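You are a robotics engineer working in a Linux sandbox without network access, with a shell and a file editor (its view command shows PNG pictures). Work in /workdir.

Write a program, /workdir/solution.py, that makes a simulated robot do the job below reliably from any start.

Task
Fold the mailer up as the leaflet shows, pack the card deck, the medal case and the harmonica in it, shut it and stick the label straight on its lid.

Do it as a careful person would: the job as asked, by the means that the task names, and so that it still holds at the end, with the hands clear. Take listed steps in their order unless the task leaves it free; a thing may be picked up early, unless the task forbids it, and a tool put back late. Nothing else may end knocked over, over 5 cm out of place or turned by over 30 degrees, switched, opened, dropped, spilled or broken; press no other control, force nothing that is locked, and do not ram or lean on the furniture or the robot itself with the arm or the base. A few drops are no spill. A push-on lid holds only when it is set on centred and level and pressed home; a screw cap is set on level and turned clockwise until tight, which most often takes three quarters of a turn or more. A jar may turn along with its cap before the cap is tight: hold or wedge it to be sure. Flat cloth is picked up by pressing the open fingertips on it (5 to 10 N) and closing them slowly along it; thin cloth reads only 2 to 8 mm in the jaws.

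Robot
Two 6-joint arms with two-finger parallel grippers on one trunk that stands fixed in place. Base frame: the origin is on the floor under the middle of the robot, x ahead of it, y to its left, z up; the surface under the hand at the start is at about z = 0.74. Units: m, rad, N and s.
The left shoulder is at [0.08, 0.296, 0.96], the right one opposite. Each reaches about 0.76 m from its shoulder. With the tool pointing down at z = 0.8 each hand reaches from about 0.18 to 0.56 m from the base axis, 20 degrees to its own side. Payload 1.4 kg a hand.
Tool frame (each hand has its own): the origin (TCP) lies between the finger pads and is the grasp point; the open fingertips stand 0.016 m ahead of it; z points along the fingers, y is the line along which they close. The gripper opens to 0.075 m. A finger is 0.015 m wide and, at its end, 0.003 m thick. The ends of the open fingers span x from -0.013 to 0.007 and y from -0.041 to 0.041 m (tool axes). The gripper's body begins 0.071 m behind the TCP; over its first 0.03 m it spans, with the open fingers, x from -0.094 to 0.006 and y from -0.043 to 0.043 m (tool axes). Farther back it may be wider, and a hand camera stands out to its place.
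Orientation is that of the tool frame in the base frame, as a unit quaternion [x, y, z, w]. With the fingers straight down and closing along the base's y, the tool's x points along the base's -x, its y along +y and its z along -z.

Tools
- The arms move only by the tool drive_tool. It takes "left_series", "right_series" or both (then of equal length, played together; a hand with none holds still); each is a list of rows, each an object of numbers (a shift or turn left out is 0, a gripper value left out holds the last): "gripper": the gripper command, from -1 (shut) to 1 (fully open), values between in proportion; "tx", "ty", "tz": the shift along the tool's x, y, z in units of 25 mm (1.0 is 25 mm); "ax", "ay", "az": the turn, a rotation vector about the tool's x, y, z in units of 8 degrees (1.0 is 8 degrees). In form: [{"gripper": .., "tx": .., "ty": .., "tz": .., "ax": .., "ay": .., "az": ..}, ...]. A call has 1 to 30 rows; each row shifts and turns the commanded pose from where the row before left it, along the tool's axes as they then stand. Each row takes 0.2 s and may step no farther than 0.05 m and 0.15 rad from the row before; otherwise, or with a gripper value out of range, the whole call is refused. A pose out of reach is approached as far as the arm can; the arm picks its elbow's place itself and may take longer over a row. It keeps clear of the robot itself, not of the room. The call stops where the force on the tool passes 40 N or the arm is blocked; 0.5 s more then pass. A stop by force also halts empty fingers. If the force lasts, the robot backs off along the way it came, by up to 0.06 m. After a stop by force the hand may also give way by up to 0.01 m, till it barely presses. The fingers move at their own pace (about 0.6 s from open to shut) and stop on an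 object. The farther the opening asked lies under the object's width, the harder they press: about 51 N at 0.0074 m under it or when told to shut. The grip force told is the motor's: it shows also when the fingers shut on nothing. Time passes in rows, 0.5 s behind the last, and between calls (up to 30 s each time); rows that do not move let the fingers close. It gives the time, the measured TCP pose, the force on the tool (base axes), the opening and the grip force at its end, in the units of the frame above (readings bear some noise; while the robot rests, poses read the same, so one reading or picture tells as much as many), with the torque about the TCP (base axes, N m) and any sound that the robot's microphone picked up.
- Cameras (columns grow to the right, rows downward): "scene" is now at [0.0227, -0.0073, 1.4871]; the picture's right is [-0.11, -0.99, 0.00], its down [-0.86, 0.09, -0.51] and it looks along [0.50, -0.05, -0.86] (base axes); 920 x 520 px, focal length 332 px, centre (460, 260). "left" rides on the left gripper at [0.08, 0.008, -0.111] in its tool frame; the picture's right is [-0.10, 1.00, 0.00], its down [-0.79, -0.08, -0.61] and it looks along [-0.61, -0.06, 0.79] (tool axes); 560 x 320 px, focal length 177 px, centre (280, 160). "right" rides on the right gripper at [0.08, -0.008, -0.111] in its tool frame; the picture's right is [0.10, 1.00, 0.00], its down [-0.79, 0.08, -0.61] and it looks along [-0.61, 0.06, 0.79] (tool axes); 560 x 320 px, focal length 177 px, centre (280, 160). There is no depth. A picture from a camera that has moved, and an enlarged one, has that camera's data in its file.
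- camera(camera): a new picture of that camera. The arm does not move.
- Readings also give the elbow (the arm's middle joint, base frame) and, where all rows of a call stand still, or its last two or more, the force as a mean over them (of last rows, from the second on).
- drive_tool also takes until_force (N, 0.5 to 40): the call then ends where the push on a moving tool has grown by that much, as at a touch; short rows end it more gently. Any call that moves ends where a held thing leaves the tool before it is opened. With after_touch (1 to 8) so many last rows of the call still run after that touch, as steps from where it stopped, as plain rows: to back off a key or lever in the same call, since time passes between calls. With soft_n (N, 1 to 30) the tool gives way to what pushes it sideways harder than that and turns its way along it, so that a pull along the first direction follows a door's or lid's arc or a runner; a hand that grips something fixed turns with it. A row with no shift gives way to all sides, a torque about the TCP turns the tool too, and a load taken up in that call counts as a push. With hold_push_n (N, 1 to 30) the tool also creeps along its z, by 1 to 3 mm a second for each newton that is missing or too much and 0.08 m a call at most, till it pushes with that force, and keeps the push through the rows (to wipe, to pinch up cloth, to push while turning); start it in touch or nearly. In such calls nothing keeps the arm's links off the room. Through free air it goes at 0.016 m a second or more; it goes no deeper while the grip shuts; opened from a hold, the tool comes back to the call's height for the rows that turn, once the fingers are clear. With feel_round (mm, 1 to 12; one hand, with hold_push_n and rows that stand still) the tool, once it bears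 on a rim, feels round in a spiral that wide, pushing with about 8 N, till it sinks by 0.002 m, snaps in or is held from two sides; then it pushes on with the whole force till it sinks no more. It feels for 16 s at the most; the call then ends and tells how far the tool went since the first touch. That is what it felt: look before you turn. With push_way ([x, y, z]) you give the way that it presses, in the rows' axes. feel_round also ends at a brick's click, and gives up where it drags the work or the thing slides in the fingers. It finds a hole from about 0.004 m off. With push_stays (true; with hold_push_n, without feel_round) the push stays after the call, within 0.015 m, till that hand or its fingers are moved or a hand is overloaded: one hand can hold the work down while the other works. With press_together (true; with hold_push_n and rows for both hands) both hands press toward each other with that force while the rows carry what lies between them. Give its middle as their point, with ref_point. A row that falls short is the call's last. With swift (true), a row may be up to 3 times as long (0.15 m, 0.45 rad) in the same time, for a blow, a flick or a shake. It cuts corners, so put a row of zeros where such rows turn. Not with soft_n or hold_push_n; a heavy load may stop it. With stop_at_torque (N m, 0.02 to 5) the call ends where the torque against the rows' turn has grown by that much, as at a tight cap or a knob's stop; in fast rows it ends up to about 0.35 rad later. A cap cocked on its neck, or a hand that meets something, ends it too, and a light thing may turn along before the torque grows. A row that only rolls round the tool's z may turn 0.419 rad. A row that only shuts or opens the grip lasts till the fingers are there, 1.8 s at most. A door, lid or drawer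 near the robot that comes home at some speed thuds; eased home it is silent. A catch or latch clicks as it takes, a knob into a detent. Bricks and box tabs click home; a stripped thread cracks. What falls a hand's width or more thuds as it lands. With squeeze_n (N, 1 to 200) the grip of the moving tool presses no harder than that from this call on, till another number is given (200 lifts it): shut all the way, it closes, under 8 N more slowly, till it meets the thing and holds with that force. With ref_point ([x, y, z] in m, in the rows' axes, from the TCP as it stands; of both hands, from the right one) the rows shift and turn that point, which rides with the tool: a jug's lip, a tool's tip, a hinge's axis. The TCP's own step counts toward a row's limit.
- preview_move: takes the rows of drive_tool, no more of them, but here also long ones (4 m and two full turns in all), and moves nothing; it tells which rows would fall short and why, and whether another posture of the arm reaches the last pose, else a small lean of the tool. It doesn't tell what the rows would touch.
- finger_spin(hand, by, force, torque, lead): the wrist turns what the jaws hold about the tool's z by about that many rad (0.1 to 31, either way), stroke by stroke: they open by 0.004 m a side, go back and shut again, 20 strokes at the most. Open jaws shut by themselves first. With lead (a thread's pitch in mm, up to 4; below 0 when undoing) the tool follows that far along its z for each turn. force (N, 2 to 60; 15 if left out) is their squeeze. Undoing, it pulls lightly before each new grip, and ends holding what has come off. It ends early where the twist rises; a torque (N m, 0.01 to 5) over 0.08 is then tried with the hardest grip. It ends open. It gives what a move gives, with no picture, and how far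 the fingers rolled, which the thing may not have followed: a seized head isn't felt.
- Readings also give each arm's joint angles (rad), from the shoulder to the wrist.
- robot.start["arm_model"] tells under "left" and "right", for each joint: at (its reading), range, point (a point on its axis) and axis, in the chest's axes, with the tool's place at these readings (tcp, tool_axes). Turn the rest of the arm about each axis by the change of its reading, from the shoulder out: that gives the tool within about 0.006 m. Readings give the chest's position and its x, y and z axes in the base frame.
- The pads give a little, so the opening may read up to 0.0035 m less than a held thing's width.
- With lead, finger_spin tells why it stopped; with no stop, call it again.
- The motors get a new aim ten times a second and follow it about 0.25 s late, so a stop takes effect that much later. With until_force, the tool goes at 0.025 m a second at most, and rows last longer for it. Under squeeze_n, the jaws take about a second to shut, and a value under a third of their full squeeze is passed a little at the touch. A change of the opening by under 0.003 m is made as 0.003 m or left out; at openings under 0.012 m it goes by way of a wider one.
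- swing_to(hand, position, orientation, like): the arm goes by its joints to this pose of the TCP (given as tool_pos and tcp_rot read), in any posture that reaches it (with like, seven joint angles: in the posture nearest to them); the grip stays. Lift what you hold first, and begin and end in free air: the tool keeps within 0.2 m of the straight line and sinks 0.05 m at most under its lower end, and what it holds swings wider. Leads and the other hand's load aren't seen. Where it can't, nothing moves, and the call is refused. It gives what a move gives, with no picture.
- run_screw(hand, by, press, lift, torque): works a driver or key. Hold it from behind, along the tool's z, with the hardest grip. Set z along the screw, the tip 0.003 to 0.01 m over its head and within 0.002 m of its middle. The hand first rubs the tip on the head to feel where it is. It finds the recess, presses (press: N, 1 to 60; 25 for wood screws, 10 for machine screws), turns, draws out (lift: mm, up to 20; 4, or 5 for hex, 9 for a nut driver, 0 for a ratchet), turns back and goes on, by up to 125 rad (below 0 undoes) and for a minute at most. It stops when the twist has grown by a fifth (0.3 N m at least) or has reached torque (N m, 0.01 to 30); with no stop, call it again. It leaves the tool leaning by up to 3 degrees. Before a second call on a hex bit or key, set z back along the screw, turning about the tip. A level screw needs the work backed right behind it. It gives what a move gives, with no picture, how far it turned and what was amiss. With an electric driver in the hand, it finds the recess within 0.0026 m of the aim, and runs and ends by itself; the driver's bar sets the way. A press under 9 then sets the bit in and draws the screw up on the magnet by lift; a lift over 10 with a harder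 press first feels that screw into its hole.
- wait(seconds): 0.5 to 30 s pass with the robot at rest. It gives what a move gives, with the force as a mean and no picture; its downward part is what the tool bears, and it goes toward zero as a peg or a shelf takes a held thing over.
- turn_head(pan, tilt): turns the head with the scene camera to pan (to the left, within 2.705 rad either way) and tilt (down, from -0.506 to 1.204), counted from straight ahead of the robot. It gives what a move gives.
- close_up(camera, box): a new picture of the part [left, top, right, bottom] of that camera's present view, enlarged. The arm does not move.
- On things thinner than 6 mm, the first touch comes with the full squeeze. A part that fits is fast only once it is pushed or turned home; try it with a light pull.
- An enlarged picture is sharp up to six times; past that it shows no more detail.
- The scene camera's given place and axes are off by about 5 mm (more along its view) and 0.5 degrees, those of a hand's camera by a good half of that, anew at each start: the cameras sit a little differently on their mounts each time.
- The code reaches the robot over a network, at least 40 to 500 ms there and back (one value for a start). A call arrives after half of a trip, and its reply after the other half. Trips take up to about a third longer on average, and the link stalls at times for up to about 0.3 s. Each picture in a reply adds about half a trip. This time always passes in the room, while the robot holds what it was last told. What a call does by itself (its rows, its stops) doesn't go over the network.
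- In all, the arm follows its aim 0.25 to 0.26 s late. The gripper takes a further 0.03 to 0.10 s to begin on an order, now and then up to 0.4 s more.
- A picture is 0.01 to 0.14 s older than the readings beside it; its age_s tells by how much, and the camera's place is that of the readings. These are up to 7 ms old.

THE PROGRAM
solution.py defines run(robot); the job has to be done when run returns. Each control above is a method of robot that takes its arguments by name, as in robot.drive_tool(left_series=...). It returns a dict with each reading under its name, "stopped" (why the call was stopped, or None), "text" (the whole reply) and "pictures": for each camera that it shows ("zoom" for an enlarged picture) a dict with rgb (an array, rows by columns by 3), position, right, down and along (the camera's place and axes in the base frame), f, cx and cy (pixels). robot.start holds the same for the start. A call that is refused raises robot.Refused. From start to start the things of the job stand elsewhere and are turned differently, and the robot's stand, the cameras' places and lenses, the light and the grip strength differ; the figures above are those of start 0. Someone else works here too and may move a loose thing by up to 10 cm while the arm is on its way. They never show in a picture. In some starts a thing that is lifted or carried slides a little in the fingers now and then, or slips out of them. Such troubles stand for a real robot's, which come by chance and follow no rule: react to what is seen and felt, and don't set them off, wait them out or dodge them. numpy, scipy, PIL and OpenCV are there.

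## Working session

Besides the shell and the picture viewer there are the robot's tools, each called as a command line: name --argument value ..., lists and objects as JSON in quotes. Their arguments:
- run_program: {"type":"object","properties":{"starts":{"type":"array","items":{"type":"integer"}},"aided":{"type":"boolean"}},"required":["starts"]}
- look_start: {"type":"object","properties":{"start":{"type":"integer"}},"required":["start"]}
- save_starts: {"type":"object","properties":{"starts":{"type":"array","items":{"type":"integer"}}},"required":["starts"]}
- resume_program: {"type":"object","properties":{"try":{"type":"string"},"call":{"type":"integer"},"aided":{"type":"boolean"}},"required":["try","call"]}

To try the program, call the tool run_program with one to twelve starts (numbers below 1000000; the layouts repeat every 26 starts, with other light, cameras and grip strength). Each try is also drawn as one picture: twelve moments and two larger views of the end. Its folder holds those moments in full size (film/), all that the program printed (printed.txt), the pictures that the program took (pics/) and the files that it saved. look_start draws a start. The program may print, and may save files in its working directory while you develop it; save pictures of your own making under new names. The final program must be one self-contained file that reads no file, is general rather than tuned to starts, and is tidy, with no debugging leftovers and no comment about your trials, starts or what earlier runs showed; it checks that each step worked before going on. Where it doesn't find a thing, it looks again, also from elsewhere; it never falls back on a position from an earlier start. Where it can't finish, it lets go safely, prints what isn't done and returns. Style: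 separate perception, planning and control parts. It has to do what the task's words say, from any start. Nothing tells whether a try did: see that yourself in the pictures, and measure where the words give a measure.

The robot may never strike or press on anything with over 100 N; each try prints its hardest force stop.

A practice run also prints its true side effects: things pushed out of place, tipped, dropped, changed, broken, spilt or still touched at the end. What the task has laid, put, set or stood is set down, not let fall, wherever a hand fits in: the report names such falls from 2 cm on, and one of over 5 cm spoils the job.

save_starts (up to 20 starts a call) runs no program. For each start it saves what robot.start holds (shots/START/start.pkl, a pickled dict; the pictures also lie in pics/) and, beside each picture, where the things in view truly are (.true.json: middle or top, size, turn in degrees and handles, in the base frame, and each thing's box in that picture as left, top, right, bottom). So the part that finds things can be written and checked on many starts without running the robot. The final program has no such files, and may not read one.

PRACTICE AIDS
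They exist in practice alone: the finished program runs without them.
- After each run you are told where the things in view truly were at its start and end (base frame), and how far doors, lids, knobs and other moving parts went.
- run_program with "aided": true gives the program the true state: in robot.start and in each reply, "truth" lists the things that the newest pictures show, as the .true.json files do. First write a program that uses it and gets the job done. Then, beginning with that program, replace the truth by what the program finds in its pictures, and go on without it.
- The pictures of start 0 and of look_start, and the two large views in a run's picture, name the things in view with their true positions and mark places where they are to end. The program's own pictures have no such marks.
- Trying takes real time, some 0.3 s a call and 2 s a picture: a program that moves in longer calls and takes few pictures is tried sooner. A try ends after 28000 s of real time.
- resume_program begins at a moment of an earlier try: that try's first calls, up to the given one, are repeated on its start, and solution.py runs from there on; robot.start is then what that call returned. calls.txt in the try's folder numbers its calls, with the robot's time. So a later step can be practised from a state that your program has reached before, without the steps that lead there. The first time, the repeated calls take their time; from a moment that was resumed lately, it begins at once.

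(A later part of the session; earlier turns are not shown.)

View /workdir/runs/085_start10/film.png

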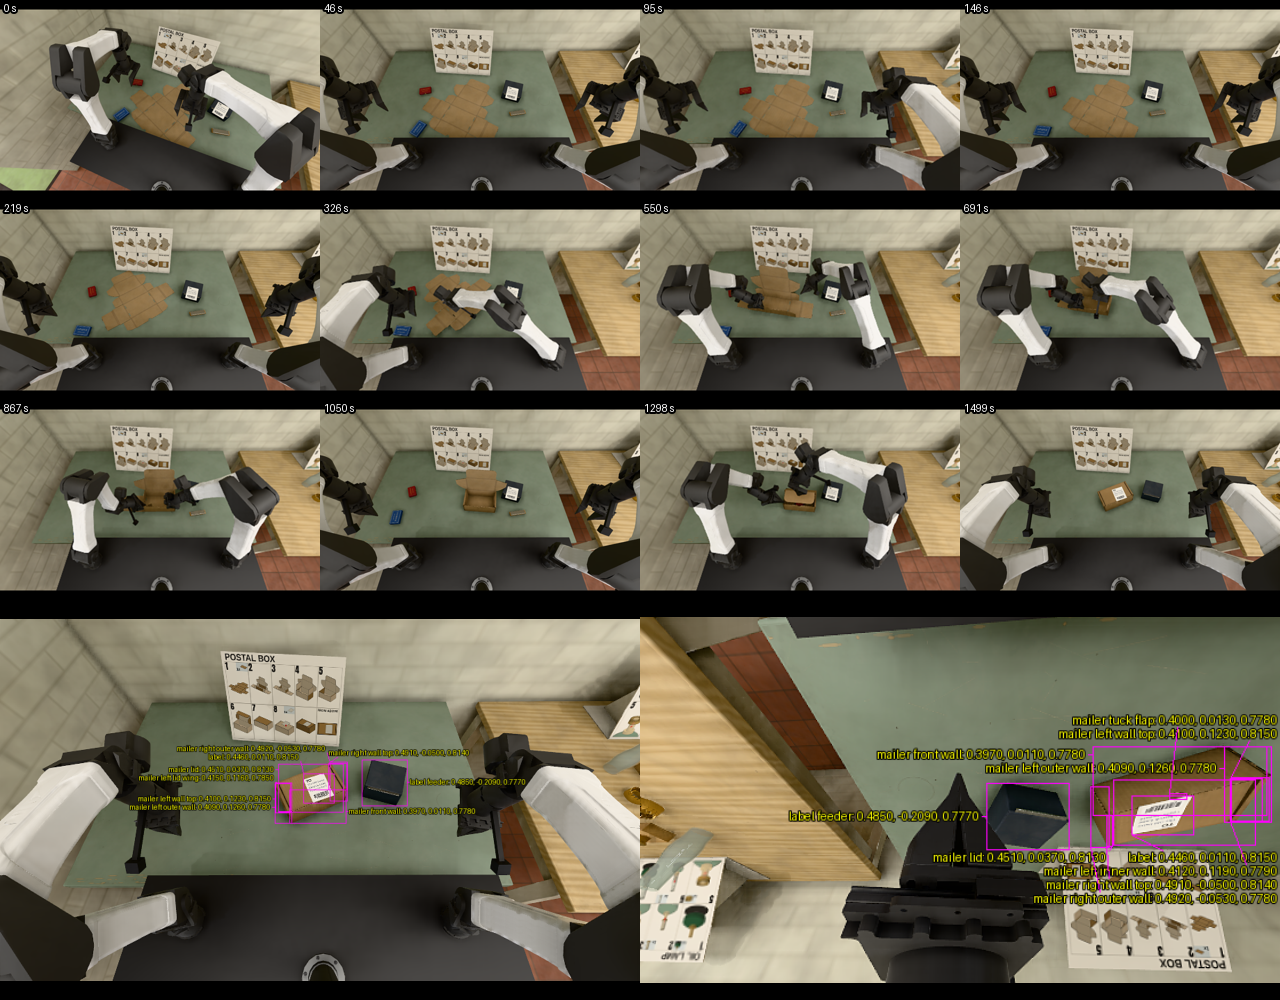

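```bash
cd /workdir && wc -l src/*.py && cat src/e2_strokes.py && cat exp/palm.py
```

```text
    84 src/a_geo.py
   161 src/b_arm.py
   181 src/c_mailer.py
    93 src/d1_view.py
   147 src/d2_track.py
   145 src/d3_things.py
    78 src/d4_calib.py
    36 src/d5_eyes.py
   274 src/e1_room.py
   208 src/e2_strokes.py
   101 src/e3_lid.py
    44 src/e4_label.py
   322 src/e5_layout.py
   193 src/f_control.py
    99 src/g1_bench.py
   112 src/g2_survey.py
   130 src/g3_items.py
   253 src/g4_walls.py
   133 src/g5_lid.py
    81 src/g6_label.py
    60 src/h_run.py
  2935 total


# ======================================================================
# Planning: strokes that fold the walls
# ======================================================================
# Card keeps a fold only after it has been bent far past it, so each crease is first lifted, then folded over.
# A stroke is a list of waypoints; its tables of rows begin with the angle of the fold.

YIELD_MOMENT = 0.22
EDGES = {"back wall": ("left lid wing", (-0.104, 0.234)), "front wall": ("front wall", (0.04, -0.1315)),
         **{side + " outer wall": (side + " inner wall", (sign * 0.2487, 0)) for side, sign in SIGN.items()}}
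WALL_HANDS = {"back wall": "left", "front wall": "right"}
ROLL = (" outer wall", " wall top", " inner wall")
PALM = np.array([0.006, 0.0, -0.071])
CORNER = 0.005 * EX
HOLD_TILT = 42


def hand_axes(inward, lean, camera, tilt):
    """The jaws close along `inward` and the fingers lean that way; the hand tilts toward the side `camera`."""
    return aimed(leaning(inward, lean), camera) @ turned(EY, -tilt)


def past_edge(T, edge, outward, slope, depth):
    """The place on a panel's outer side that a fingertip reaches when it goes `depth` past the edge."""
    return place(T, [*edge, -CARD / 2]) + depth * (slope if slope @ T[:3, 2] < 0 else -T[:3, :3] @ outward)


def edge_height(mailer, crease):
    """How far above the table the edge is by which a crease is lifted."""
    panel, edge = EDGES[crease]
    return place(mailer.frames()[panel], [*edge, -CARD / 2])[2] - TABLE_Z


def onward(first, rows):
    """A table of rows that starts from the present fold."""
    return [first] + [row for row in rows if row[0] > first[0] + 5]


def flick(mailer, crease, push):
    """A fingertip bears squarely on the cut edge of a flat flap and takes it up by friction till the crease gives."""
    (panel, edge), hinge = EDGES[crease], PANELS[crease]
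    rim, edge = PANELS[panel], np.array([*edge, -CARD / 2])
    out = rim.normals[np.argmax(dot(rim.normals, edge - rim.corners))]
    camera, moment = (-EX, YIELD_MOMENT) if crease == "back wall" else (-EY, 0.65 * YIELD_MOMENT)
    path = []
    for angle in np.linspace(0, 40, 11):
        T = Mailer(mailer.x, mailer.y, mailer.yaw).folded({crease: angle}).frames()[panel]
        along, inward = T[:3, :3] @ unit(camera - out * (out @ camera)), -T[:3, :3] @ out
        fingers = leaning(inward * [1, 1, 0], 7 + 0.3 * angle)
        axes = aimed(fingers - along * (along @ fingers), along)
        lift = moment * min(1.1, angle / 18) / ((edge - hinge.hinge) @ hinge.outward)
        path.append(Waypoint(axes, place(T, edge), fingertip(axes, -inward, 0.05), 0.05, push * inward + lift * T[:3, 2]))
    return path


def wing_lift(shapes, wall):
    """A finger under the left wing leads the mailer through some shapes, in which the crease of a wall bends."""
    (panel, edge), path = EDGES["back wall"], []
    inward, camera = unit(np.cross(shapes[0].way(1, 0, 0), EZ)), shapes[0].way(-1, 0, 0)
    for shape in shapes:
        frames = shape.frames()
        normal = frames["back wall"][:3, 2]
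        slope = np.degrees(np.arctan2(normal @ inward, normal[2]))
        lean, push, skew = (np.interp(slope, [10, 25, 45, 62, 90], column) for column in (
            [26, 34, 32, 28, 28], [1.5, 1, 0.5, 0, 0], [24, 24, 24, 19, 7]))
        axes = turned(normal, skew) @ hand_axes(inward, lean, camera, 33)
        depth = np.clip(edge_height(shape, "back wall") - 0.002, 0.005, 0.02)
        tip = past_edge(frames[panel], edge, EY, leaning(inward, lean), depth)
        spoke = tip - place(frames[wall], PANELS[wall].hinge + edge[0] * EX)
        moment = YIELD_MOMENT * min(1.2, (shape.angles[wall] - shapes[0].angles[wall]) / 14)
        force = moment * np.cross(spoke, camera) / (spoke @ spoke) - push * (unit(spoke) + 0.36 * camera)
        path.append(Waypoint(axes, tip, fingertip(axes, -inward, 0.04) + CORNER, 0.04, force))
    return path


def raising(mailer):
    return [mailer.folded({"back wall": angle}) for angle in np.arange(max(mailer.angles["back wall"], 0), 86, 4)]


def rocking(mailer):
    """The shapes of the blank as it is rocked up by its wing; the back crease gives meanwhile."""
    front, back = max(mailer.angles["front wall"], 0), max(mailer.angles["back wall"], 0)
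    return [mailer.folded({"back wall": back + (10 + back) * min(1, (angle - front) / 14)}).on_front_wall(angle)
            for angle in np.arange(front, 60, 3)]


def wall_overfold(mailer, wall):
    """The shut fingers shove a raised wall far over; rows: angle, lean, tilt, skew, x, depth, share of the moment."""
    (panel, (x, y)), crease = EDGES[wall], PANELS[wall]
    inward, camera = mailer.way(*-crease.outward), mailer.way(SIGN[WALL_HANDS[wall]], 0, 0)
    if wall == "back wall":
        rows = onward((mailer.angles[wall], 32, 33, 20, -0.112, 0.022, 0), [
            (55, 32, 33, 18, -0.11, 0.022, 0.7), (76, 32, 31, 8, -0.106, 0.022, 0.8), (98, 32, 25, 0, -0.09, 0.05, 1),
            (126, 30, 15, 0, -0.06, 0.116, 1.1), (140, 22, 5, 0, -0.05, 0.116, 1.4), (142, 22, 5, 0, -0.05, 0.116, 2.3)])
    else:
        rows = onward((mailer.angles[wall] * 0.7, 35, 0, 0, x, 0.018, 0), [
            (80, 32, 0, 0, x, 0.016, 0.8), (140, 30, 0, 0, x, 0.014, 1.4), (142, 30, 0, 0, x, 0.014, 2.5)])
    path = []
    for angle, lean, tilt, skew, x, depth, share in ramp(rows, 5):
        frames = mailer.folded({wall: angle}).frames()
        axes = turned(frames[wall][:3, 2], skew) @ hand_axes(inward, lean, camera, tilt)
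        tip = past_edge(frames[panel], (x, y), crease.outward, leaning(inward, lean - 17), depth)
        tip[2] = max(tip[2], TABLE_Z + 0.003)
        lever = (place(inverse(frames[wall]), tip) - crease.hinge) @ crease.outward
        share *= np.clip((angle - mailer.angles[wall]) / (14 + 0.8 * mailer.angles[wall]), 0, 1)
        path.append(Waypoint(axes, tip, fingertip(axes, inward, 0.006) + CORNER * min(tilt / 10, 1), 0,
                             frames[wall][:3, 2] * YIELD_MOMENT * share / lever))
    return path


def wall_pinch(mailer, side, force=0, tilt=HOLD_TILT):
    """A hand's hold on the top of the front wall, by which it moves the box or holds it down."""
    T = mailer.frames()["front wall"]
    axes = aimed(T[:3, 1], mailer.way(SIGN[side], 0, 0)) @ turned(EY, -tilt)
    return Waypoint(axes, place(T, [SIGN[side] * 0.055, -0.1195, 0]), (0, 0, 0), 0, -force * EZ)


def ear_touches(mailer, ear):
    """Touches that swing an ear round; they are low, so that the wall gives way little."""
    crease, start = PANELS[ear], mailer.angles[ear]
    spot = np.array([0.139 * crease.outward[0], 0.074 if crease.parent == "back wall" else -0.074, -CARD / 2])
    touches = []
    for angle in np.r_[start - 18, np.linspace(start, 142, 19)]:
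        giving = np.interp(angle, [0, 90, 140], [0, 3, 4]) * (crease.parent == "back wall")
        shape = mailer.folded({ear: angle, "back wall": mailer.angles["back wall"] + giving})
        T = shape.frames()[ear]
        force = 1.7 * np.clip((angle - start + 5) / 25, 0, 1) * (T[:3, 2] + EZ * np.interp(angle, [50, 90, 130], [0.3, 0, -0.2]))
        touches.append(Touch(place(T, spot), T[:3, 2], force, shape if touches else mailer))
    return touches


def ear_pinch(mailer, side, wall, angle, opening):
    """A hold on the top of a back ear, by which the back wall is drawn upright."""
    ear = side + " back ear"
    T = mailer.folded({"back wall": wall, ear: angle}).frames()[ear]
    axes = aimed(-T[:3, 1], T[:3, 0] * SIGN[side]) @ turned(EY, -36)
    return Waypoint(axes, place(T, [SIGN[side] * 0.132, 0.113, 0]), (0, 0, 0), opening)


def rolled(mailer, side, outer, top, total):
    return mailer.folded(dict(zip((side + part for part in ROLL), (outer, top, total - outer - top))))


def roll_angle(mailer, side):
    """How far the side's three creases are folded in all."""
    return sum(mailer.angles[side + part] for part in ROLL)


def side_roll(mailer, side):
    """One finger lifts the side by its edge and leads it over the ears.

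    Rows: angles in all, of the outer wall and of its top; lean, depth, push along and across the card, opening."""
    inward, camera, (panel, edge) = mailer.way(-SIGN[side], 0, 0), mailer.way(0, -1, 0), EDGES[side + " outer wall"]
    depth = np.clip(edge_height(mailer, side + " outer wall") - 0.003, 0, 0.016)
    now = (roll_angle(mailer, side), mailer.angles[side + " outer wall"], mailer.angles[side + " wall top"])
    rows = onward((*now, 24, depth, 3, 0, 0.048), [
        (25, 13, 6, 24, depth, 3, 1, 0.048), (45, 30, 8, 24, depth + 0.005, 2.5, 1, 0.048),
        (62, 48, 8, 28, 0.042, 0, 1.3, 0.048), (104, 90, 8, 28, 0.042, 0, 1.5, 0.048),
        (120, 90, 20, 28, 0.042, 0, 4, 0.048), (188, 90, 86, 20, 0.042, 0, 5, 0.048), (205, 90, 88, 10, 0.042, -1, 5, 0.04)])
    path = []
    for total, outer, top, lean, depth, push, lift, opening in ramp(rows, 4):
        T = rolled(mailer, side, outer, top, total).frames()[panel]
        axes, opening = hand_axes(inward, lean, camera, 26), round(opening / 0.004) * 0.004
        point = fingertip(axes, -inward, opening + 0.006 * np.clip((total + lean - 150) / 60, 0, 1)) + CORNER
        tip = past_edge(T, edge, EX * SIGN[side], leaning(inward, lean), depth)
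        path.append(Waypoint(axes, tip, point, opening, T[:3, 2] * lift - T[:3, 0] * SIGN[side] * push))
    return path


def side_clasp(mailer, side):
    """The jaws straddle the rolled side, set its outer wall upright and close its inner wall down on the ears."""
    sign, inward, camera = SIGN[side], mailer.way(-SIGN[side], 0, 0), mailer.way(0, -1, 0)
    outer = mailer.angles[side + " outer wall"]
    bend = roll_angle(mailer, side) - outer
    most_lean = np.interp(bend, [70, 100], [42, 62])
    rows = [(outer + bend, outer, 0.005, 0.007), (outer + bend + 8, min(outer + 8, 90), 0, 0.007),
            (max(90, outer + 9) + bend, 90, -0.002, 0.006), (max(210, 104 + bend), 90, -0.002, 0)]
    path = []
    for total, outer, gap, lift in ramp(rows, 8):
        frames = rolled(mailer, side, outer, min(0.8 * (total - outer), 50 + (total - outer) / 4), total).frames()
        outside = place(frames[side + " outer wall"], [sign * 0.148, 0.008, -CARD / 2 - gap])
        inside, up = place(frames[side + " inner wall"], [sign * 0.212, 0.008, -CARD / 2]), -frames[side + " inner wall"][:3, 2]
        span = inside + up * lift - outside
        lean, opening = np.degrees(np.arctan2(span[2], span @ inward)), min(np.linalg.norm(span), WIDE_OPEN)
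        axes = hand_axes(inward, min(lean, most_lean), camera, 26)
        tip = inside + up * (lift * np.clip((most_lean - lean) / 8 + 1, 0, 1) + max(gap, 0))
        path.append(Waypoint(axes, tip, fingertip(axes, inward, opening), opening))
    for bend, z, tilt in ((130, 0.046, 28), (140, 0.038, 32), (150, 0.03, 36), (158, 0.024, 40)):
        axes, slant = hand_axes(inward, 0, camera, tilt), np.radians(180 - bend)
        opening = 0.0084 + (0.074 - z) * np.tan(slant) + 0.0015 / np.cos(slant)
        path.append(Waypoint(axes, mailer.point(sign * 0.098, 0.008, z), fingertip(axes, -inward, opening), opening))
    return path


def side_closing(mailer, side):
    """Round the foot of the clasped side with open jaws; shut there; the palm on the wall's top."""
    sign, inward, camera = SIGN[side], mailer.way(-SIGN[side], 0, 0), mailer.way(0, -1, 0)
    low = hand_axes(inward, 0, camera, 38)
    return (Waypoint(low, mailer.point(sign * 0.084, 0.024, 0.016), opening=0.036),
            Waypoint(low, mailer.point(sign * 0.095, 0.024, 0.016), opening=0),
            Waypoint(hand_axes(inward, 0, camera, 40), mailer.point(sign * 0.095, -0.034, 0.076), PALM, 0))


def top_press(mailer, side):
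    """The slanted edge of the shut fingers on the top of a side wall."""
    inward = mailer.way(-SIGN[side], 0, 0)
    return Waypoint(aimed(leaning(inward, 38), inward), mailer.point(SIGN[side] * 0.091, 0, 0.078), (-0.016, 0, 0.004), 0)
_lock=lock_side; DONE_PROBE=[]
def lock_side(b, side):
    _lock(b, side)
    if side!='right' or DONE_PROBE or not side_closed(b.mailer, side): return
    DONE_PROBE.append(1); m=b.mailer; c=b.control; inward, camera = m.way(-1,0,0), m.way(0,-1,0)
    def T(tag): snap(b,'scene');log('   PROBE',tag,b.robot.T['mailer right wall top'].get('now'),'mailer right wall top' in b.robot.fresh)
    log('   PROBE start',b.robot.T['mailer right wall top'].get('now'))
    V=[(0,0.008,40),(0,0.018,40),(-10,0,40),(-10,0.01,40),(0,0.001,30)]
    k=int(abs(b.robot.start['left_tool_pos'][0])*1e4)%5
    for lean, extra, tilt in (V[k:]+V[:k])[:3]:
        L=np.radians(lean); opening=(0.0093+0.0667*abs(np.sin(L))+extra)/np.cos(L)
        u=0.0905+opening/2*np.cos(L)+0.0667*min(np.sin(L),0)
        palm=Waypoint(hand_axes(inward,lean,camera,tilt), m.point(u,-0.034,0.076), PALM, 0.036)
        b.travel(side,palm.but(0.09*EZ))
        c.move(side,palm.but(0.005*EZ),pace=0.012)
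        p=palm.but(opening=opening)
        c.move(side,*[p.but(0.005*EZ)]*3,p,*[p.but(force=-f*EZ) for f in (8,16,24,24)])
        T('%s load'%((lean,extra,tilt),))
        c.move(side,*[palm.but(force=-24*EZ)]*3,palm,palm.but(0.01*EZ),palm.but(0.09*EZ),pace=0.012)
        T('rest')
```

```bash
cd /workdir && cat src/g4_walls.py
```

```text
# ======================================================================
# The job: folding the walls
# ======================================================================

def back_off(bench, side, path, out, share=0.7):
    """Let a flap spring back slowly, by going back along its stroke."""
    back = [w.slack() for w in path[::-1]][:int(share * len(path)):2]
    bench.control.move(side, *back, back[-1].but(0.03 * out + 0.03 * EZ), pace=0.02)


def flick_up(bench, side, crease, push):
    """Feel for the table and for a flat flap's edge, and bend the flap so that a finger fits under it."""
    control, hand, path = bench.control, bench.hands[side], flick(bench.mailer, crease, push)
    first, out = path[0].slack(), -unit(path[0].force)
    bench.travel(side, first.but(0.009 * out + 0.014 * EZ))
    control.move(side, first.but(0.009 * out), first.but(0.009 * out, force=-3 * EZ), pace=0.006)
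    offset = -hand.miss()[2] * EZ
    control.move(side, *[first.but(offset, force=path[0].force - down * EZ) for down in (3, 0.5)], pace=0.006)
    offset -= out * np.clip(hand.miss() @ out, -0.01, 0.01)
    control.move(side, *[w.but(offset) for w in path[1:]], pace=0.012)
    control.move(side, path[-3].slack(offset), path[-3].slack(0.03 * out + 0.02 * EZ), pace=0.015)


def go_under(bench, side, path, out):
    """Bring a finger under a raised edge and go along a stroke from there."""
    bench.travel(side, path[0].slack(0.025 * out + 0.004 * EZ))
    bench.control.move(side, path[0].slack(0.01 * out), path[0].slack())
    if -bench.hands[side].miss() @ out > 0.012:
        bench.control.move(side, path[0].slack(0.03 * out + 0.01 * EZ))
        raise Setback("a finger does not get under the card")
    bench.control.move(side, *path, pace=0.013)


def hold_down(bench, side, spots, force, shapes, stroke, opening=0):
    """Press the card down at one of some spots, clear of the mailer's shapes and of the other hand's stroke.

    If the other hand holds the card now, it lets go only after this one has taken over."""
    spots, partner = place(bench.mailer.pose, [(x, y, CARD / 2) for x, y in spots]), bench.hands[OTHER[side]]
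    taking_over = bool(partner.goal.force.any())
    others = postures_on(partner, stroke) + partner.postures() * taking_over
    hold, margin = plan_hold(bench.room, side, spots, some(shapes, 10), others, force, opening)
    if opening and margin < 0.004:
        hold, margin = plan_hold(bench.room, side, spots, some(shapes, 10), others, force, 0)
    if hold is None:
        raise Setback("the mailer cannot be held down")
    if not taking_over:
        bench.park(partner.side)
    bench.press(side, hold)
    if taking_over:
        bench.release(partner.side)


def free_wing(bench, height):
    """Flick the left wing off the table till it rests at least so high."""
    mailer, hand = bench.mailer, bench.hands["right"]
    if edge_height(mailer, "back wall") > height:
        return
    hold_down(bench, "right", [(-0.03, 0.03), (-0.025, 0.015), (-0.02, 0)], 18, raising(mailer)[:11], flick(mailer, "back wall", 7))
    bench.control.move("right", hand.goal.but(force=hand.goal.force + mailer.way(0, 1, 0) * 2.5))
    for attempt in range(8):
        flick_up(bench, "left", "back wall", (7, 8, 6)[attempt % 3])
        bench.look({"back wall": (10, 8), "lid": (2, 4)}, ["left"])
        if edge_height(bench.mailer, "back wall") > 0.012:
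            return bench.release("right")
    raise Setback("the back wall does not come off the table")


def lift_front_wall(bench):
    """The front wall is too stiff to be flicked: it is held down while the rest is rocked up, and then let go."""
    for attempt in range(4):
        if bench.mailer.angles["front wall"] > 10 - attempt:
            return
        free_wing(bench, 0.012 + 0.006 * attempt)
        mailer, out = bench.mailer, bench.mailer.way(0, 1, 0)
        shapes = rocking(mailer)
        path = wing_lift(shapes, "front wall")
        hold_down(bench, "right", [(x, -0.098) for x in (-0.03, 0, 0.03)], 16, shapes, path)
        bench.room.mailer = shapes[0]
        go_under(bench, "left", path, out)
        back_off(bench, "left", path, out)
        bench.room.mailer = mailer.on_front_wall(28)
        bench.park("left")
        bench.release("right", 0.004)
        bench.room.mailer = mailer
        bench.look({"base": (4, 5), "front wall": (18, 8), "back wall": (mailer.angles["back wall"], 8)}, ["right"], 0.007)
    raise Setback("the front wall does not lift")


def lift_back_wall(bench):
    for attempt in range(4):
        if bench.mailer.angles["back wall"] > 20:
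            return
        free_wing(bench, 0.012 + 0.006 * attempt)
        shapes, out = raising(bench.mailer), bench.mailer.way(0, 1, 0)
        path = wing_lift(shapes, "back wall")
        hold_down(bench, "right", [(x, y) for x in (-0.02, 0.02) for y in (-0.025, -0.005)], 18, shapes, path)
        go_under(bench, "left", path, out)
        back_off(bench, "left", path, out)
        bench.look({"back wall": (25, 18), "front wall": (bench.mailer.angles["front wall"], 6)}, ["left"])
        bench.release("right")
    raise Setback("the back wall does not lift")


def fold_wall_over(bench, wall, spots, opening):
    """One hand shoves the wall over while the other holds the mailer down at one of some spots."""
    side, mailer, out = WALL_HANDS[wall], bench.mailer, bench.mailer.way(*PANELS[wall].outward)
    if mailer.angles[wall] > 65:
        return
    shapes = [mailer.folded({wall: angle}) for angle in np.linspace(mailer.angles[wall], 142, 10)]
    hold_down(bench, OTHER[side], spots, 19, shapes, wall_overfold(mailer, wall), opening)
    if bench.tipped > 3:
        bench.look({name: (mailer.angles[name], 6) for name in ("front wall", "back wall", "lid")}, slid=0.008)
    for _ in range(3):
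        path = wall_overfold(bench.mailer, wall)
        go_under(bench, side, path, out)
        bench.control.wait(20)
        back_off(bench, side, path, out)
        bench.look({wall: (80, 15), **({"lid": (5, 8)} if wall == "back wall" else {})}, [side], 0.008)
        if bench.mailer.angles[wall] > 65:
            return
    raise Setback(f"the {wall} does not stay up")


def fold_long_walls(bench):
    """Till its back wall is up, the mailer would tip over onto its lid; so the hands hold it down by turns."""
    lift_front_wall(bench)
    lift_back_wall(bench)
    fold_wall_over(bench, "front wall", [(x, y) for x in (-0.02, 0) for y in (0.03, 0.045)], 0)
    fold_wall_over(bench, "back wall", [(0.18, 0), (0.195, 0), (0.21, 0), (0.19, 0.015)], 0.06)
    for side, hand in bench.hands.items():
        if hand.goal.force.any():
            bench.release(side)


def slide_box(bench, grips, goal):
    """Take the box by its front wall, with one of some grips, and slide it to a goal; gives the grip."""
    bench.stand_back()
    bench.look({wall: (min(bench.mailer.angles[wall], 88), 6) for wall in WALL_HANDS}, slid=0.01)
    stages = stages_to(bench.mailer.folded({"front wall": 88}), goal)
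    side, tilt = plan_box_grip(bench.room, grips, stages)
    bench.pinch(**{side: wall_pinch(bench.mailer, side, tilt=tilt)})
    bench.control.move(side, *[wall_pinch(stage, side, tilt=tilt) for stage in stages], pace=0.012)
    bench.room.mailer = stages[-1]
    return side, tilt


def hold_box_at(bench, side, goal):
    """Bring the box to a goal and hold it down there by its front wall, with the arm well out of the other one's way."""
    grip = slide_box(bench, box_grips([side, OTHER[side]]), goal)
    if grip != (side, HOLD_TILT):
        bench.let_go(grip[0])
        slide_box(bench, [(side, HOLD_TILT)], goal)
    bench.control.move(side, bench.hands[side].goal.but(force=-15 * EZ), pace=0.012)
    bench.look({"front wall": (88, 6)}, slid=0.008)


def fold_ear(bench, side, ear):
    for _ in range(3):
        if bench.mailer.angles[ear] > 76:
            return
        path, _ = plan_pokes(bench.room, side, ear_touches(bench.mailer, ear))
        if path is None:
            break
        back, out = -path[0].axes[:, 2], bench.mailer.way(SIGN[side], 0, 0)
        bench.travel(side, stand_off(bench.room, side, path[0], [0.03 * back + 0.01 * EZ, 0.025 * (out + EZ), 0.015 * back, 0.01 * out]))
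        bench.control.move(side, *path, pace=0.01)
        bench.control.wait(10)
        easing = [w.slack() for w in path[:len(path) // 3 - 1:-2]]
        bench.control.move(side, *easing, easing[-1].drawn_back(0.03).but(0.02 * EZ), pace=0.015)
        bench.look({ear: (80, 20), "back wall": (bench.mailer.angles["back wall"], 6)}, [side])
    if bench.mailer.angles[ear] <= 76:
        raise Setback(f"the {ear} does not stay in")


def straighten_back_wall(bench, side):
    mailer, ear = bench.mailer, side + " back ear"
    bench.pinch(0.026, **{side: ear_pinch(mailer, side, mailer.angles["back wall"], mailer.angles[ear], 0)})
    bench.control.move(side, ear_pinch(mailer, side, 93, 92, 0).but(force=1.5 * mailer.way(0, -1, -1)), pace=0.01)
    bench.control.wait(10)
    bench.control.move(side, ear_pinch(mailer, side, 85, 88, 0))
    bench.let_go(side, opening=0.026)
    bench.look({"back wall": (85, 6), ear: (85, 8)}, [side])


def expect_side(side, angles, spreads):
    return {side + part: pair for part, pair in zip(ROLL, zip(angles, spreads))}


def roll_side(bench, side):
    """Lift a side and bend its top over the ears, so that it stays well bent when it springs back."""
    out, crease = bench.mailer.way(SIGN[side], 0, 0), side + " outer wall"
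    for attempt in range(6):
        if roll_angle(bench.mailer, side) > 90 and bench.mailer.angles[side + " wall top"] > 35:
            return
        if edge_height(bench.mailer, crease) < 0.015 + 0.005 * attempt:
            flick_up(bench, side, crease, 4 + attempt % 3 / 2)
            bench.look(expect_side(side, (8, 3, 3), (8, 7, 7)), [side])
        if edge_height(bench.mailer, crease) > 0.01:
            path = side_roll(bench.mailer, side)
            go_under(bench, side, path, out)
            bench.control.wait(12)
            last = path[-1].slack()
            bench.control.move(side, last, last.but(0.03 * EZ - 0.01 * out), last.but(0.11 * EZ), pace=0.015)
            bench.look(expect_side(side, (45, 45, 15), (18, 20, 12)), [side])
    raise Setback(f"the {side} side does not roll")


def lock_side(bench, side):
    """Close the rolled side round the ears and press its tabs home."""
    control, path = bench.control, side_clasp(bench.mailer, side)
    around, shut, palm = side_closing(bench.mailer, side)
    bench.travel(side, path[0].drawn_back(0.045))
    control.move(side, *path, around)
    control.move(side, *[shut] * 5, pace=0.004)
    control.grip(side, 4)
    control.move(side, *[palm.but(force=-force * EZ) for force in (8, 16, 24, 24)])
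    control.settings, palm = {"squeeze_n": 200}, palm.but(opening=0.036)
    control.move(side, *[palm.but(force=-24 * EZ)] * 3, palm, palm.but(0.01 * EZ), palm.but(0.09 * EZ), pace=0.012)
    bench.look(expect_side(side, (85, 85, 85), (15, 15, 15)), [side])


def press_top(bench, side):
    press = top_press(bench.mailer, side)
    bench.travel(side, press.but(0.02 * EZ))
    bench.control.move(side, press, *[press.but(force=-24 * EZ)] * 2, press, press.but(0.04 * EZ))


def side_closed(mailer, side):
    return mailer.angles[side + " outer wall"] > 80 and roll_angle(mailer, side) > 245


def fold_side(bench, side):
    """Fold in a side's two ears and roll its double wall over them, till its two tabs have clicked home."""
    if min(bench.mailer.angles[wall] for wall in WALL_HANDS) < 55:
        fold_long_walls(bench)
    hold_box_at(bench, OTHER[side], bench.stations[side])
    if roll_angle(bench.mailer, side) < 45:
        for ear in (" back ear", " front ear"):
            fold_ear(bench, side, side + ear)
        if bench.mailer.angles["back wall"] < 81:
            straighten_back_wall(bench, side)
        bench.control.clicks = 0
    for _ in range(3):
        if not side_closed(bench.mailer, side):
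            roll_side(bench, side)
            lock_side(bench, side)
        if side_closed(bench.mailer, side):
            if bench.control.clicks < 2:
                press_top(bench, side)
            return bench.let_go(OTHER[side])
    raise Setback(f"the {side} side does not lock")
```

```bash
cd /workdir && cat src/f_control.py src/g1_bench.py
```

```text
# ======================================================================
# Control
# ======================================================================

class Setback(Exception):
    """A step did not go as planned."""


class Hand:
    """One arm's model, what it was last told and what it last read."""

    def __init__(self, start, side):
        self.side = side
        self.arm = Arm(start, side)
        self.barred = []
        self.read(start)
        self.adopt_reading()

    def read(self, reply):
        axes = Rotation.from_quat(reply[self.side + "_tcp_rot"]).as_matrix()
        self.read_pose = frame(axes, reply[self.side + "_tool_pos"])
        self.q = self.arm.solve(self.read_pose)[0]
        self.opening = reply[self.side + "_width"]

    def adopt_reading(self):
        self.command = self.read_pose
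        self.aim = self.q
        self.lead = np.zeros(6)
        self.goal = Waypoint(self.pose[:3, :3], place(self.pose, TIP), opening=self.opening)

    @property
    def pose(self):
        return self.arm.true_tool(self.q)

    def postures(self):
        """Joint angles and opening, as they are and as they are commanded."""
        return [(self.q, self.opening), (self.arm.solve(self.command)[0], self.opening)]

    def from_barred(self, q):
        """A margin (m) from the postures in which the robot has found the arm too near its body."""
        return np.min([0.05 * np.linalg.norm(q - barred, axis=-1) - 0.02 for barred in self.barred] + [1 + 0 * q[..., 0]], axis=0)

    def body_gap(self, q):
        centres, radii = self.arm.spheres(q, self.opening)
        return np.min(np.minimum(PLATFORM.distance(centres), TRUNK.distance(centres)) - radii)

    def here(self):
        """The goal without its force, at the place that the tool has got to."""
        return self.goal.slack(-self.miss())

    def miss(self):
        """From where the goal's tool point is to where it should be."""
        return self.goal.target - place(self.pose, self.goal.point)

    def force(self):
        """The force that the tool exerts, from how far the soft joints trail their command."""
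        torques = JOINT_STIFFNESS * (self.arm.solve(self.command)[0] - self.q)
        J = self.arm.jacobian(self.q, self.goal.point)[:3]
        weights = 1 / (JOINT_STIFFNESS * JOINT_LAG)
        return np.linalg.lstsq(J.T * weights[:, None], torques * weights, rcond=None)[0]

    def command_for(self, q, push):
        """The tool pose to command for the next joint aim: ahead of it by the joints' friction."""
        self.lead = np.clip(self.lead + 2 * (q - self.aim), -JOINT_LAG, JOINT_LAG)
        self.aim = q
        return self.arm.tool(q + push + self.lead)

    def motor_aims(self, waypoints):
        """Joint angles at the waypoints, and what is added to them to exert the waypoints' forces."""
        q, _ = self.arm.reach(np.array([w.pose for w in waypoints]))
        J = [self.arm.jacobian(angles, w.point)[:3] for angles, w in zip(q, waypoints)]
        return q, np.array([j.T @ w.force for j, w in zip(J, waypoints)]) / JOINT_STIFFNESS


class Controller:
    """Turns waypoints into rows for the robot."""

    def __init__(self, robot):
        self.robot = robot
        self.hands = {side: Hand(robot.start, side) for side in SIDES}
        self.settings = {}
        self.clicks = 0

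    def take(self, reply):
        self.clicks += sum(line.count("click") for line in reply["text"].splitlines() if line.startswith("heard"))
        for hand in self.hands.values():
            hand.read(reply)
        return reply

    def wait(self, seconds):
        self.take(self.robot.wait(seconds=seconds))

    def follow(self, pace=0.008, **paths):
        """Lead each named hand through its waypoints; `pace` is the longest step (m) in 0.2 s."""
        count = max(len(path) for path in paths.values())
        fine = {side: [] for side in paths}
        for i in range(count):
            legs = {}
            for side, path in paths.items():
                begin = fine[side][-1] if fine[side] else self.hands[side].goal
                legs[side] = (begin, path[min(i, len(path) - 1)])
            steps = max(self.steps_for(side, *leg, pace) for side, leg in legs.items())
            for side, (begin, end) in legs.items():
                fine[side] += [begin.toward(end, (k + 1) / steps) for k in range(steps)]
        self.play({side: (*self.hands[side].motor_aims(path), path) for side, path in fine.items()})

    def steps_for(self, side, begin, end, pace):
        hand = self.hands[side]
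        q, push = hand.motor_aims([begin, end])
        first, last = hand.arm.tool(q + push)
        length = np.linalg.norm(last[:3, 3] - first[:3, 3])
        turn = np.linalg.norm(rotation_vector(first[:3, :3].T @ last[:3, :3]))
        return max(1, int(np.ceil(max(length / pace, turn / min(0.12, 10 * pace)))))

    def play(self, plans):
        """Send joint aims (angles, additions for force, waypoints) to the robot."""
        for side, (q, _, _) in plans.items():
            if self.hands[side].body_gap(q) < min(0.002, self.hands[side].body_gap(self.hands[side].q) - 0.003):
                raise Setback(f"the {side} arm would meet the robot's body")
        rows = {side: [] for side in plans}
        for aims in zip(*(zip(*plan) for plan in plans.values())):
            hands = [self.hands[side] for side in plans]
            commands = [hand.command_for(q, push) for hand, (q, push, _) in zip(hands, aims)]
            steps = [inverse(hand.command) @ command for hand, command in zip(hands, commands)]
            parts = 1 + int(max(max(np.linalg.norm(step[:3, 3]) / 0.048, np.linalg.norm(rotation_vector(step[:3, :3])) / 0.145)
                                for step in steps))
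            if len(rows[hands[0].side]) + parts > 30:
                self.send(rows)
                rows = {side: [] for side in plans}
            for hand, command, step, (_, _, goal) in zip(hands, commands, steps, aims):
                rows[hand.side] += self.rows_for(step, parts, goal.opening)
                hand.command = command
                hand.goal = goal.but(opening=hand.goal.opening if goal.opening is None else goal.opening)
        self.send(rows)

    def send(self, rows):
        reply = self.take(self.robot.drive_tool(**{side + "_series": rows[side] for side in rows}, **self.settings))
        self.settings = {}
        if reply["stopped"]:
            self.halt(SIDES, "a move was stopped: " + reply["stopped"])
        for side in rows:
            if side + " hand out of reach" in reply["text"] and not self.confirm(side):
                if "the robot's body" in reply["text"]:
                    self.hands[side].barred.append(self.hands[side].aim)
                self.halt(rows, f"the {side} hand does not get there")

    def halt(self, sides, trouble):
        """Leave some hands where they have got to, and give up the move."""
        for side in sides:
            self.hands[side].adopt_reading()
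            self.confirm(side)
        raise Setback(trouble)

    @staticmethod
    def rows_for(step, parts, opening):
        turn = rotation_vector(step[:3, :3]) / parts
        rows = []
        for k in range(parts):
            shift = rotation(-k * turn) @ step[:3, 3] / parts
            values = np.r_[shift / 0.025, np.degrees(turn) / 8]
            rows.append(dict(zip(("tx", "ty", "tz", "ax", "ay", "az"), map(float, values))))
            if opening is not None:
                rows[-1]["gripper"] = float(np.clip(2 * opening / WIDE_OPEN - 1, -1, 1))
        return rows

    def move(self, side, *path, pace=0.008):
        self.follow(pace, **{side: list(path)})

    def glide(self, side, joints, end):
        """Go through free air along straight lines between joint angles, ending at the waypoint `end`."""
        q = [joints[0]]
        for a, b in zip(joints[:-1], joints[1:]):
            steps = int(np.ceil(np.abs((b - a) / [0.08, 0.08, 0.1, 0.14, 0.14, 0.14]).max() + 1e-9))
            q += list(np.linspace(a, b, steps + 1)[1:])
        q = np.array(q[1:])
        self.play({side: (q, 0 * q, [end] * len(q))})

    def confirm(self, side):
        """Restate the command in absolute terms, as the robot alters rows that come too near itself."""
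        command = self.hands[side].command
        try:
            self.take(self.robot.swing_to(hand=side, position=command[:3, 3].tolist(),
                                          orientation=Rotation.from_matrix(command[:3, :3]).as_quat().tolist()))
        except self.robot.Refused:
            return False
        return True

    def grip(self, side, force):
        """Shut the jaws on a thing, pressing no harder than `force` (N)."""
        self.settings = {"squeeze_n": force}
        self.move(side, *[self.hands[side].goal.but(opening=0)] * 6)


# ======================================================================
# The job: moves and looks that all steps share
# ======================================================================

class Bench:
    """The robot at its table: control, cameras and the picture of the room that they share."""

    def __init__(self, robot):
        self.robot = robot
        self.control = Controller(robot)
        self.hands = self.control.hands
        self.eyes = Eyes(robot, self.hands)
        self.room = Room(self.hands)
        self.tipped = 0
        self.label = None
        self.stations = None
        self.packed = []
        self.lost = None

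    @property
    def mailer(self):
        return self.room.mailer

    def travel(self, side, waypoint, margin=0.02, skip=(), exact=True):
        """Take a hand through free air to a waypoint."""
        hand = self.hands[side]
        q, slack = hand.arm.reach(waypoint.pose)
        opening = max(hand.opening, waypoint.opening or 0)
        routes = (self.room.route(side, hand.aim, q, opening, gap, skip) for gap in (margin, margin / 2, 0.002))
        route = next(filter(None, routes), None) if slack > -0.02 else None
        if route is None:
            raise Setback(f"the {side} hand has no clear way")
        self.control.glide(side, route, waypoint)
        if exact:
            self.control.confirm(side)

    def park(self, side, spot=(0.25, 0.33, 0.92)):
        hand, spot = self.hands[side], np.array(spot) * [1, -SIGN[side], 1]
        parked = Waypoint(poking(hand.arm, spot, 10), spot)
        if not np.allclose(hand.goal.pose, parked.pose, atol=0.002):
            self.travel(side, parked, exact=False)

    def measure(self, expected, hands, slid):
        """The shape that fits new pictures best, and the share of the card that it gets wrong."""
        expected = {"base": (0, 0.1), **expected}
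        guess = self.mailer.folded({name: angle for name, (angle, _) in expected.items()})
        spread = np.r_[slid, slid, 500 * slid, [expected.get(name, (0, 3))[1] for name in CREASES]]
        corners = np.concatenate([place(T, PANELS[name].corners) for name, T in guess.frames().items()])
        views = [self.eyes.close_up(corners, 0.02 + 2 * slid)] + [self.eyes.from_hand(side) for side in hands]
        return fit_mailer(views, guess, spread, self.mailer)

    def look(self, expected=None, hands=(), slid=0.004):
        """Measure the mailer anew; `expected` gives an angle and its spread for creases that may have changed."""
        mailer, wrong = self.measure(expected or {}, hands, slid)
        if wrong > 0.22:
            raise Setback("the mailer does not lie as it should")
        self.room.mailer, self.tipped = mailer.folded({"base": 0}), mailer.angles["base"]

    def press(self, side, waypoint):
        self.travel(side, waypoint.drawn_back(0.04 + 0.1 * np.sin(np.radians(self.tipped))))
        self.control.move(side, waypoint.slack(), waypoint, pace=0.012)

    def release(self, side, pace=0.012):
        """Take a pressing hand off."""
        here = self.hands[side].here()
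        self.control.move(side, here.but(0.003 * EZ), here.drawn_back(0.04), pace=pace)

    def pinch(self, opening=0.03, **grips):
        """Shut the jaws of one or both hands on the card."""
        for side, waypoint in grips.items():
            self.travel(side, waypoint.drawn_back(0.045, opening=opening))
        self.control.follow(0.012, **{side: [w.slack(opening=opening)] + [w.slack(opening=0)] * 4 for side, w in grips.items()})
        if any(not 0.0007 < self.hands[side].opening < 0.006 for side in grips):
            raise Setback("the jaws have missed the card")

    def let_go(self, *sides, opening=0.03):
        self.control.settings = {"squeeze_n": 200}
        places = {side: self.hands[side].here() for side in sides}
        self.control.follow(0.012, **{side: [w] + [w.but(opening=opening)] * 2 for side, w in places.items()})
        self.control.follow(0.012, **{side: [w.drawn_back(0.05, opening=opening)] for side, w in places.items()})

    def stand_back(self):
        """Let go of whatever the hands hold or press on, the one that presses harder last, and park them."""
        engaged = []
        for hand in sorted(self.hands.values(), key=lambda hand: np.linalg.norm(hand.goal.force)):
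            hand.arm.load = NO_LOAD
            if self.room.clearance(hand.side, hand.q, hand.opening, skip=["arm", "body"]) < 0.025:
                engaged.append(hand.side)
        for side in engaged * 3:
            if side in engaged:
                with suppress(Setback):
                    self.let_go(side, opening=min(self.hands[side].opening + 0.015, WIDE_OPEN))
                    engaged.remove(side)
        for side in SIDES * 2:
            if side not in engaged:
                with suppress(Setback):
                    self.park(side)
```

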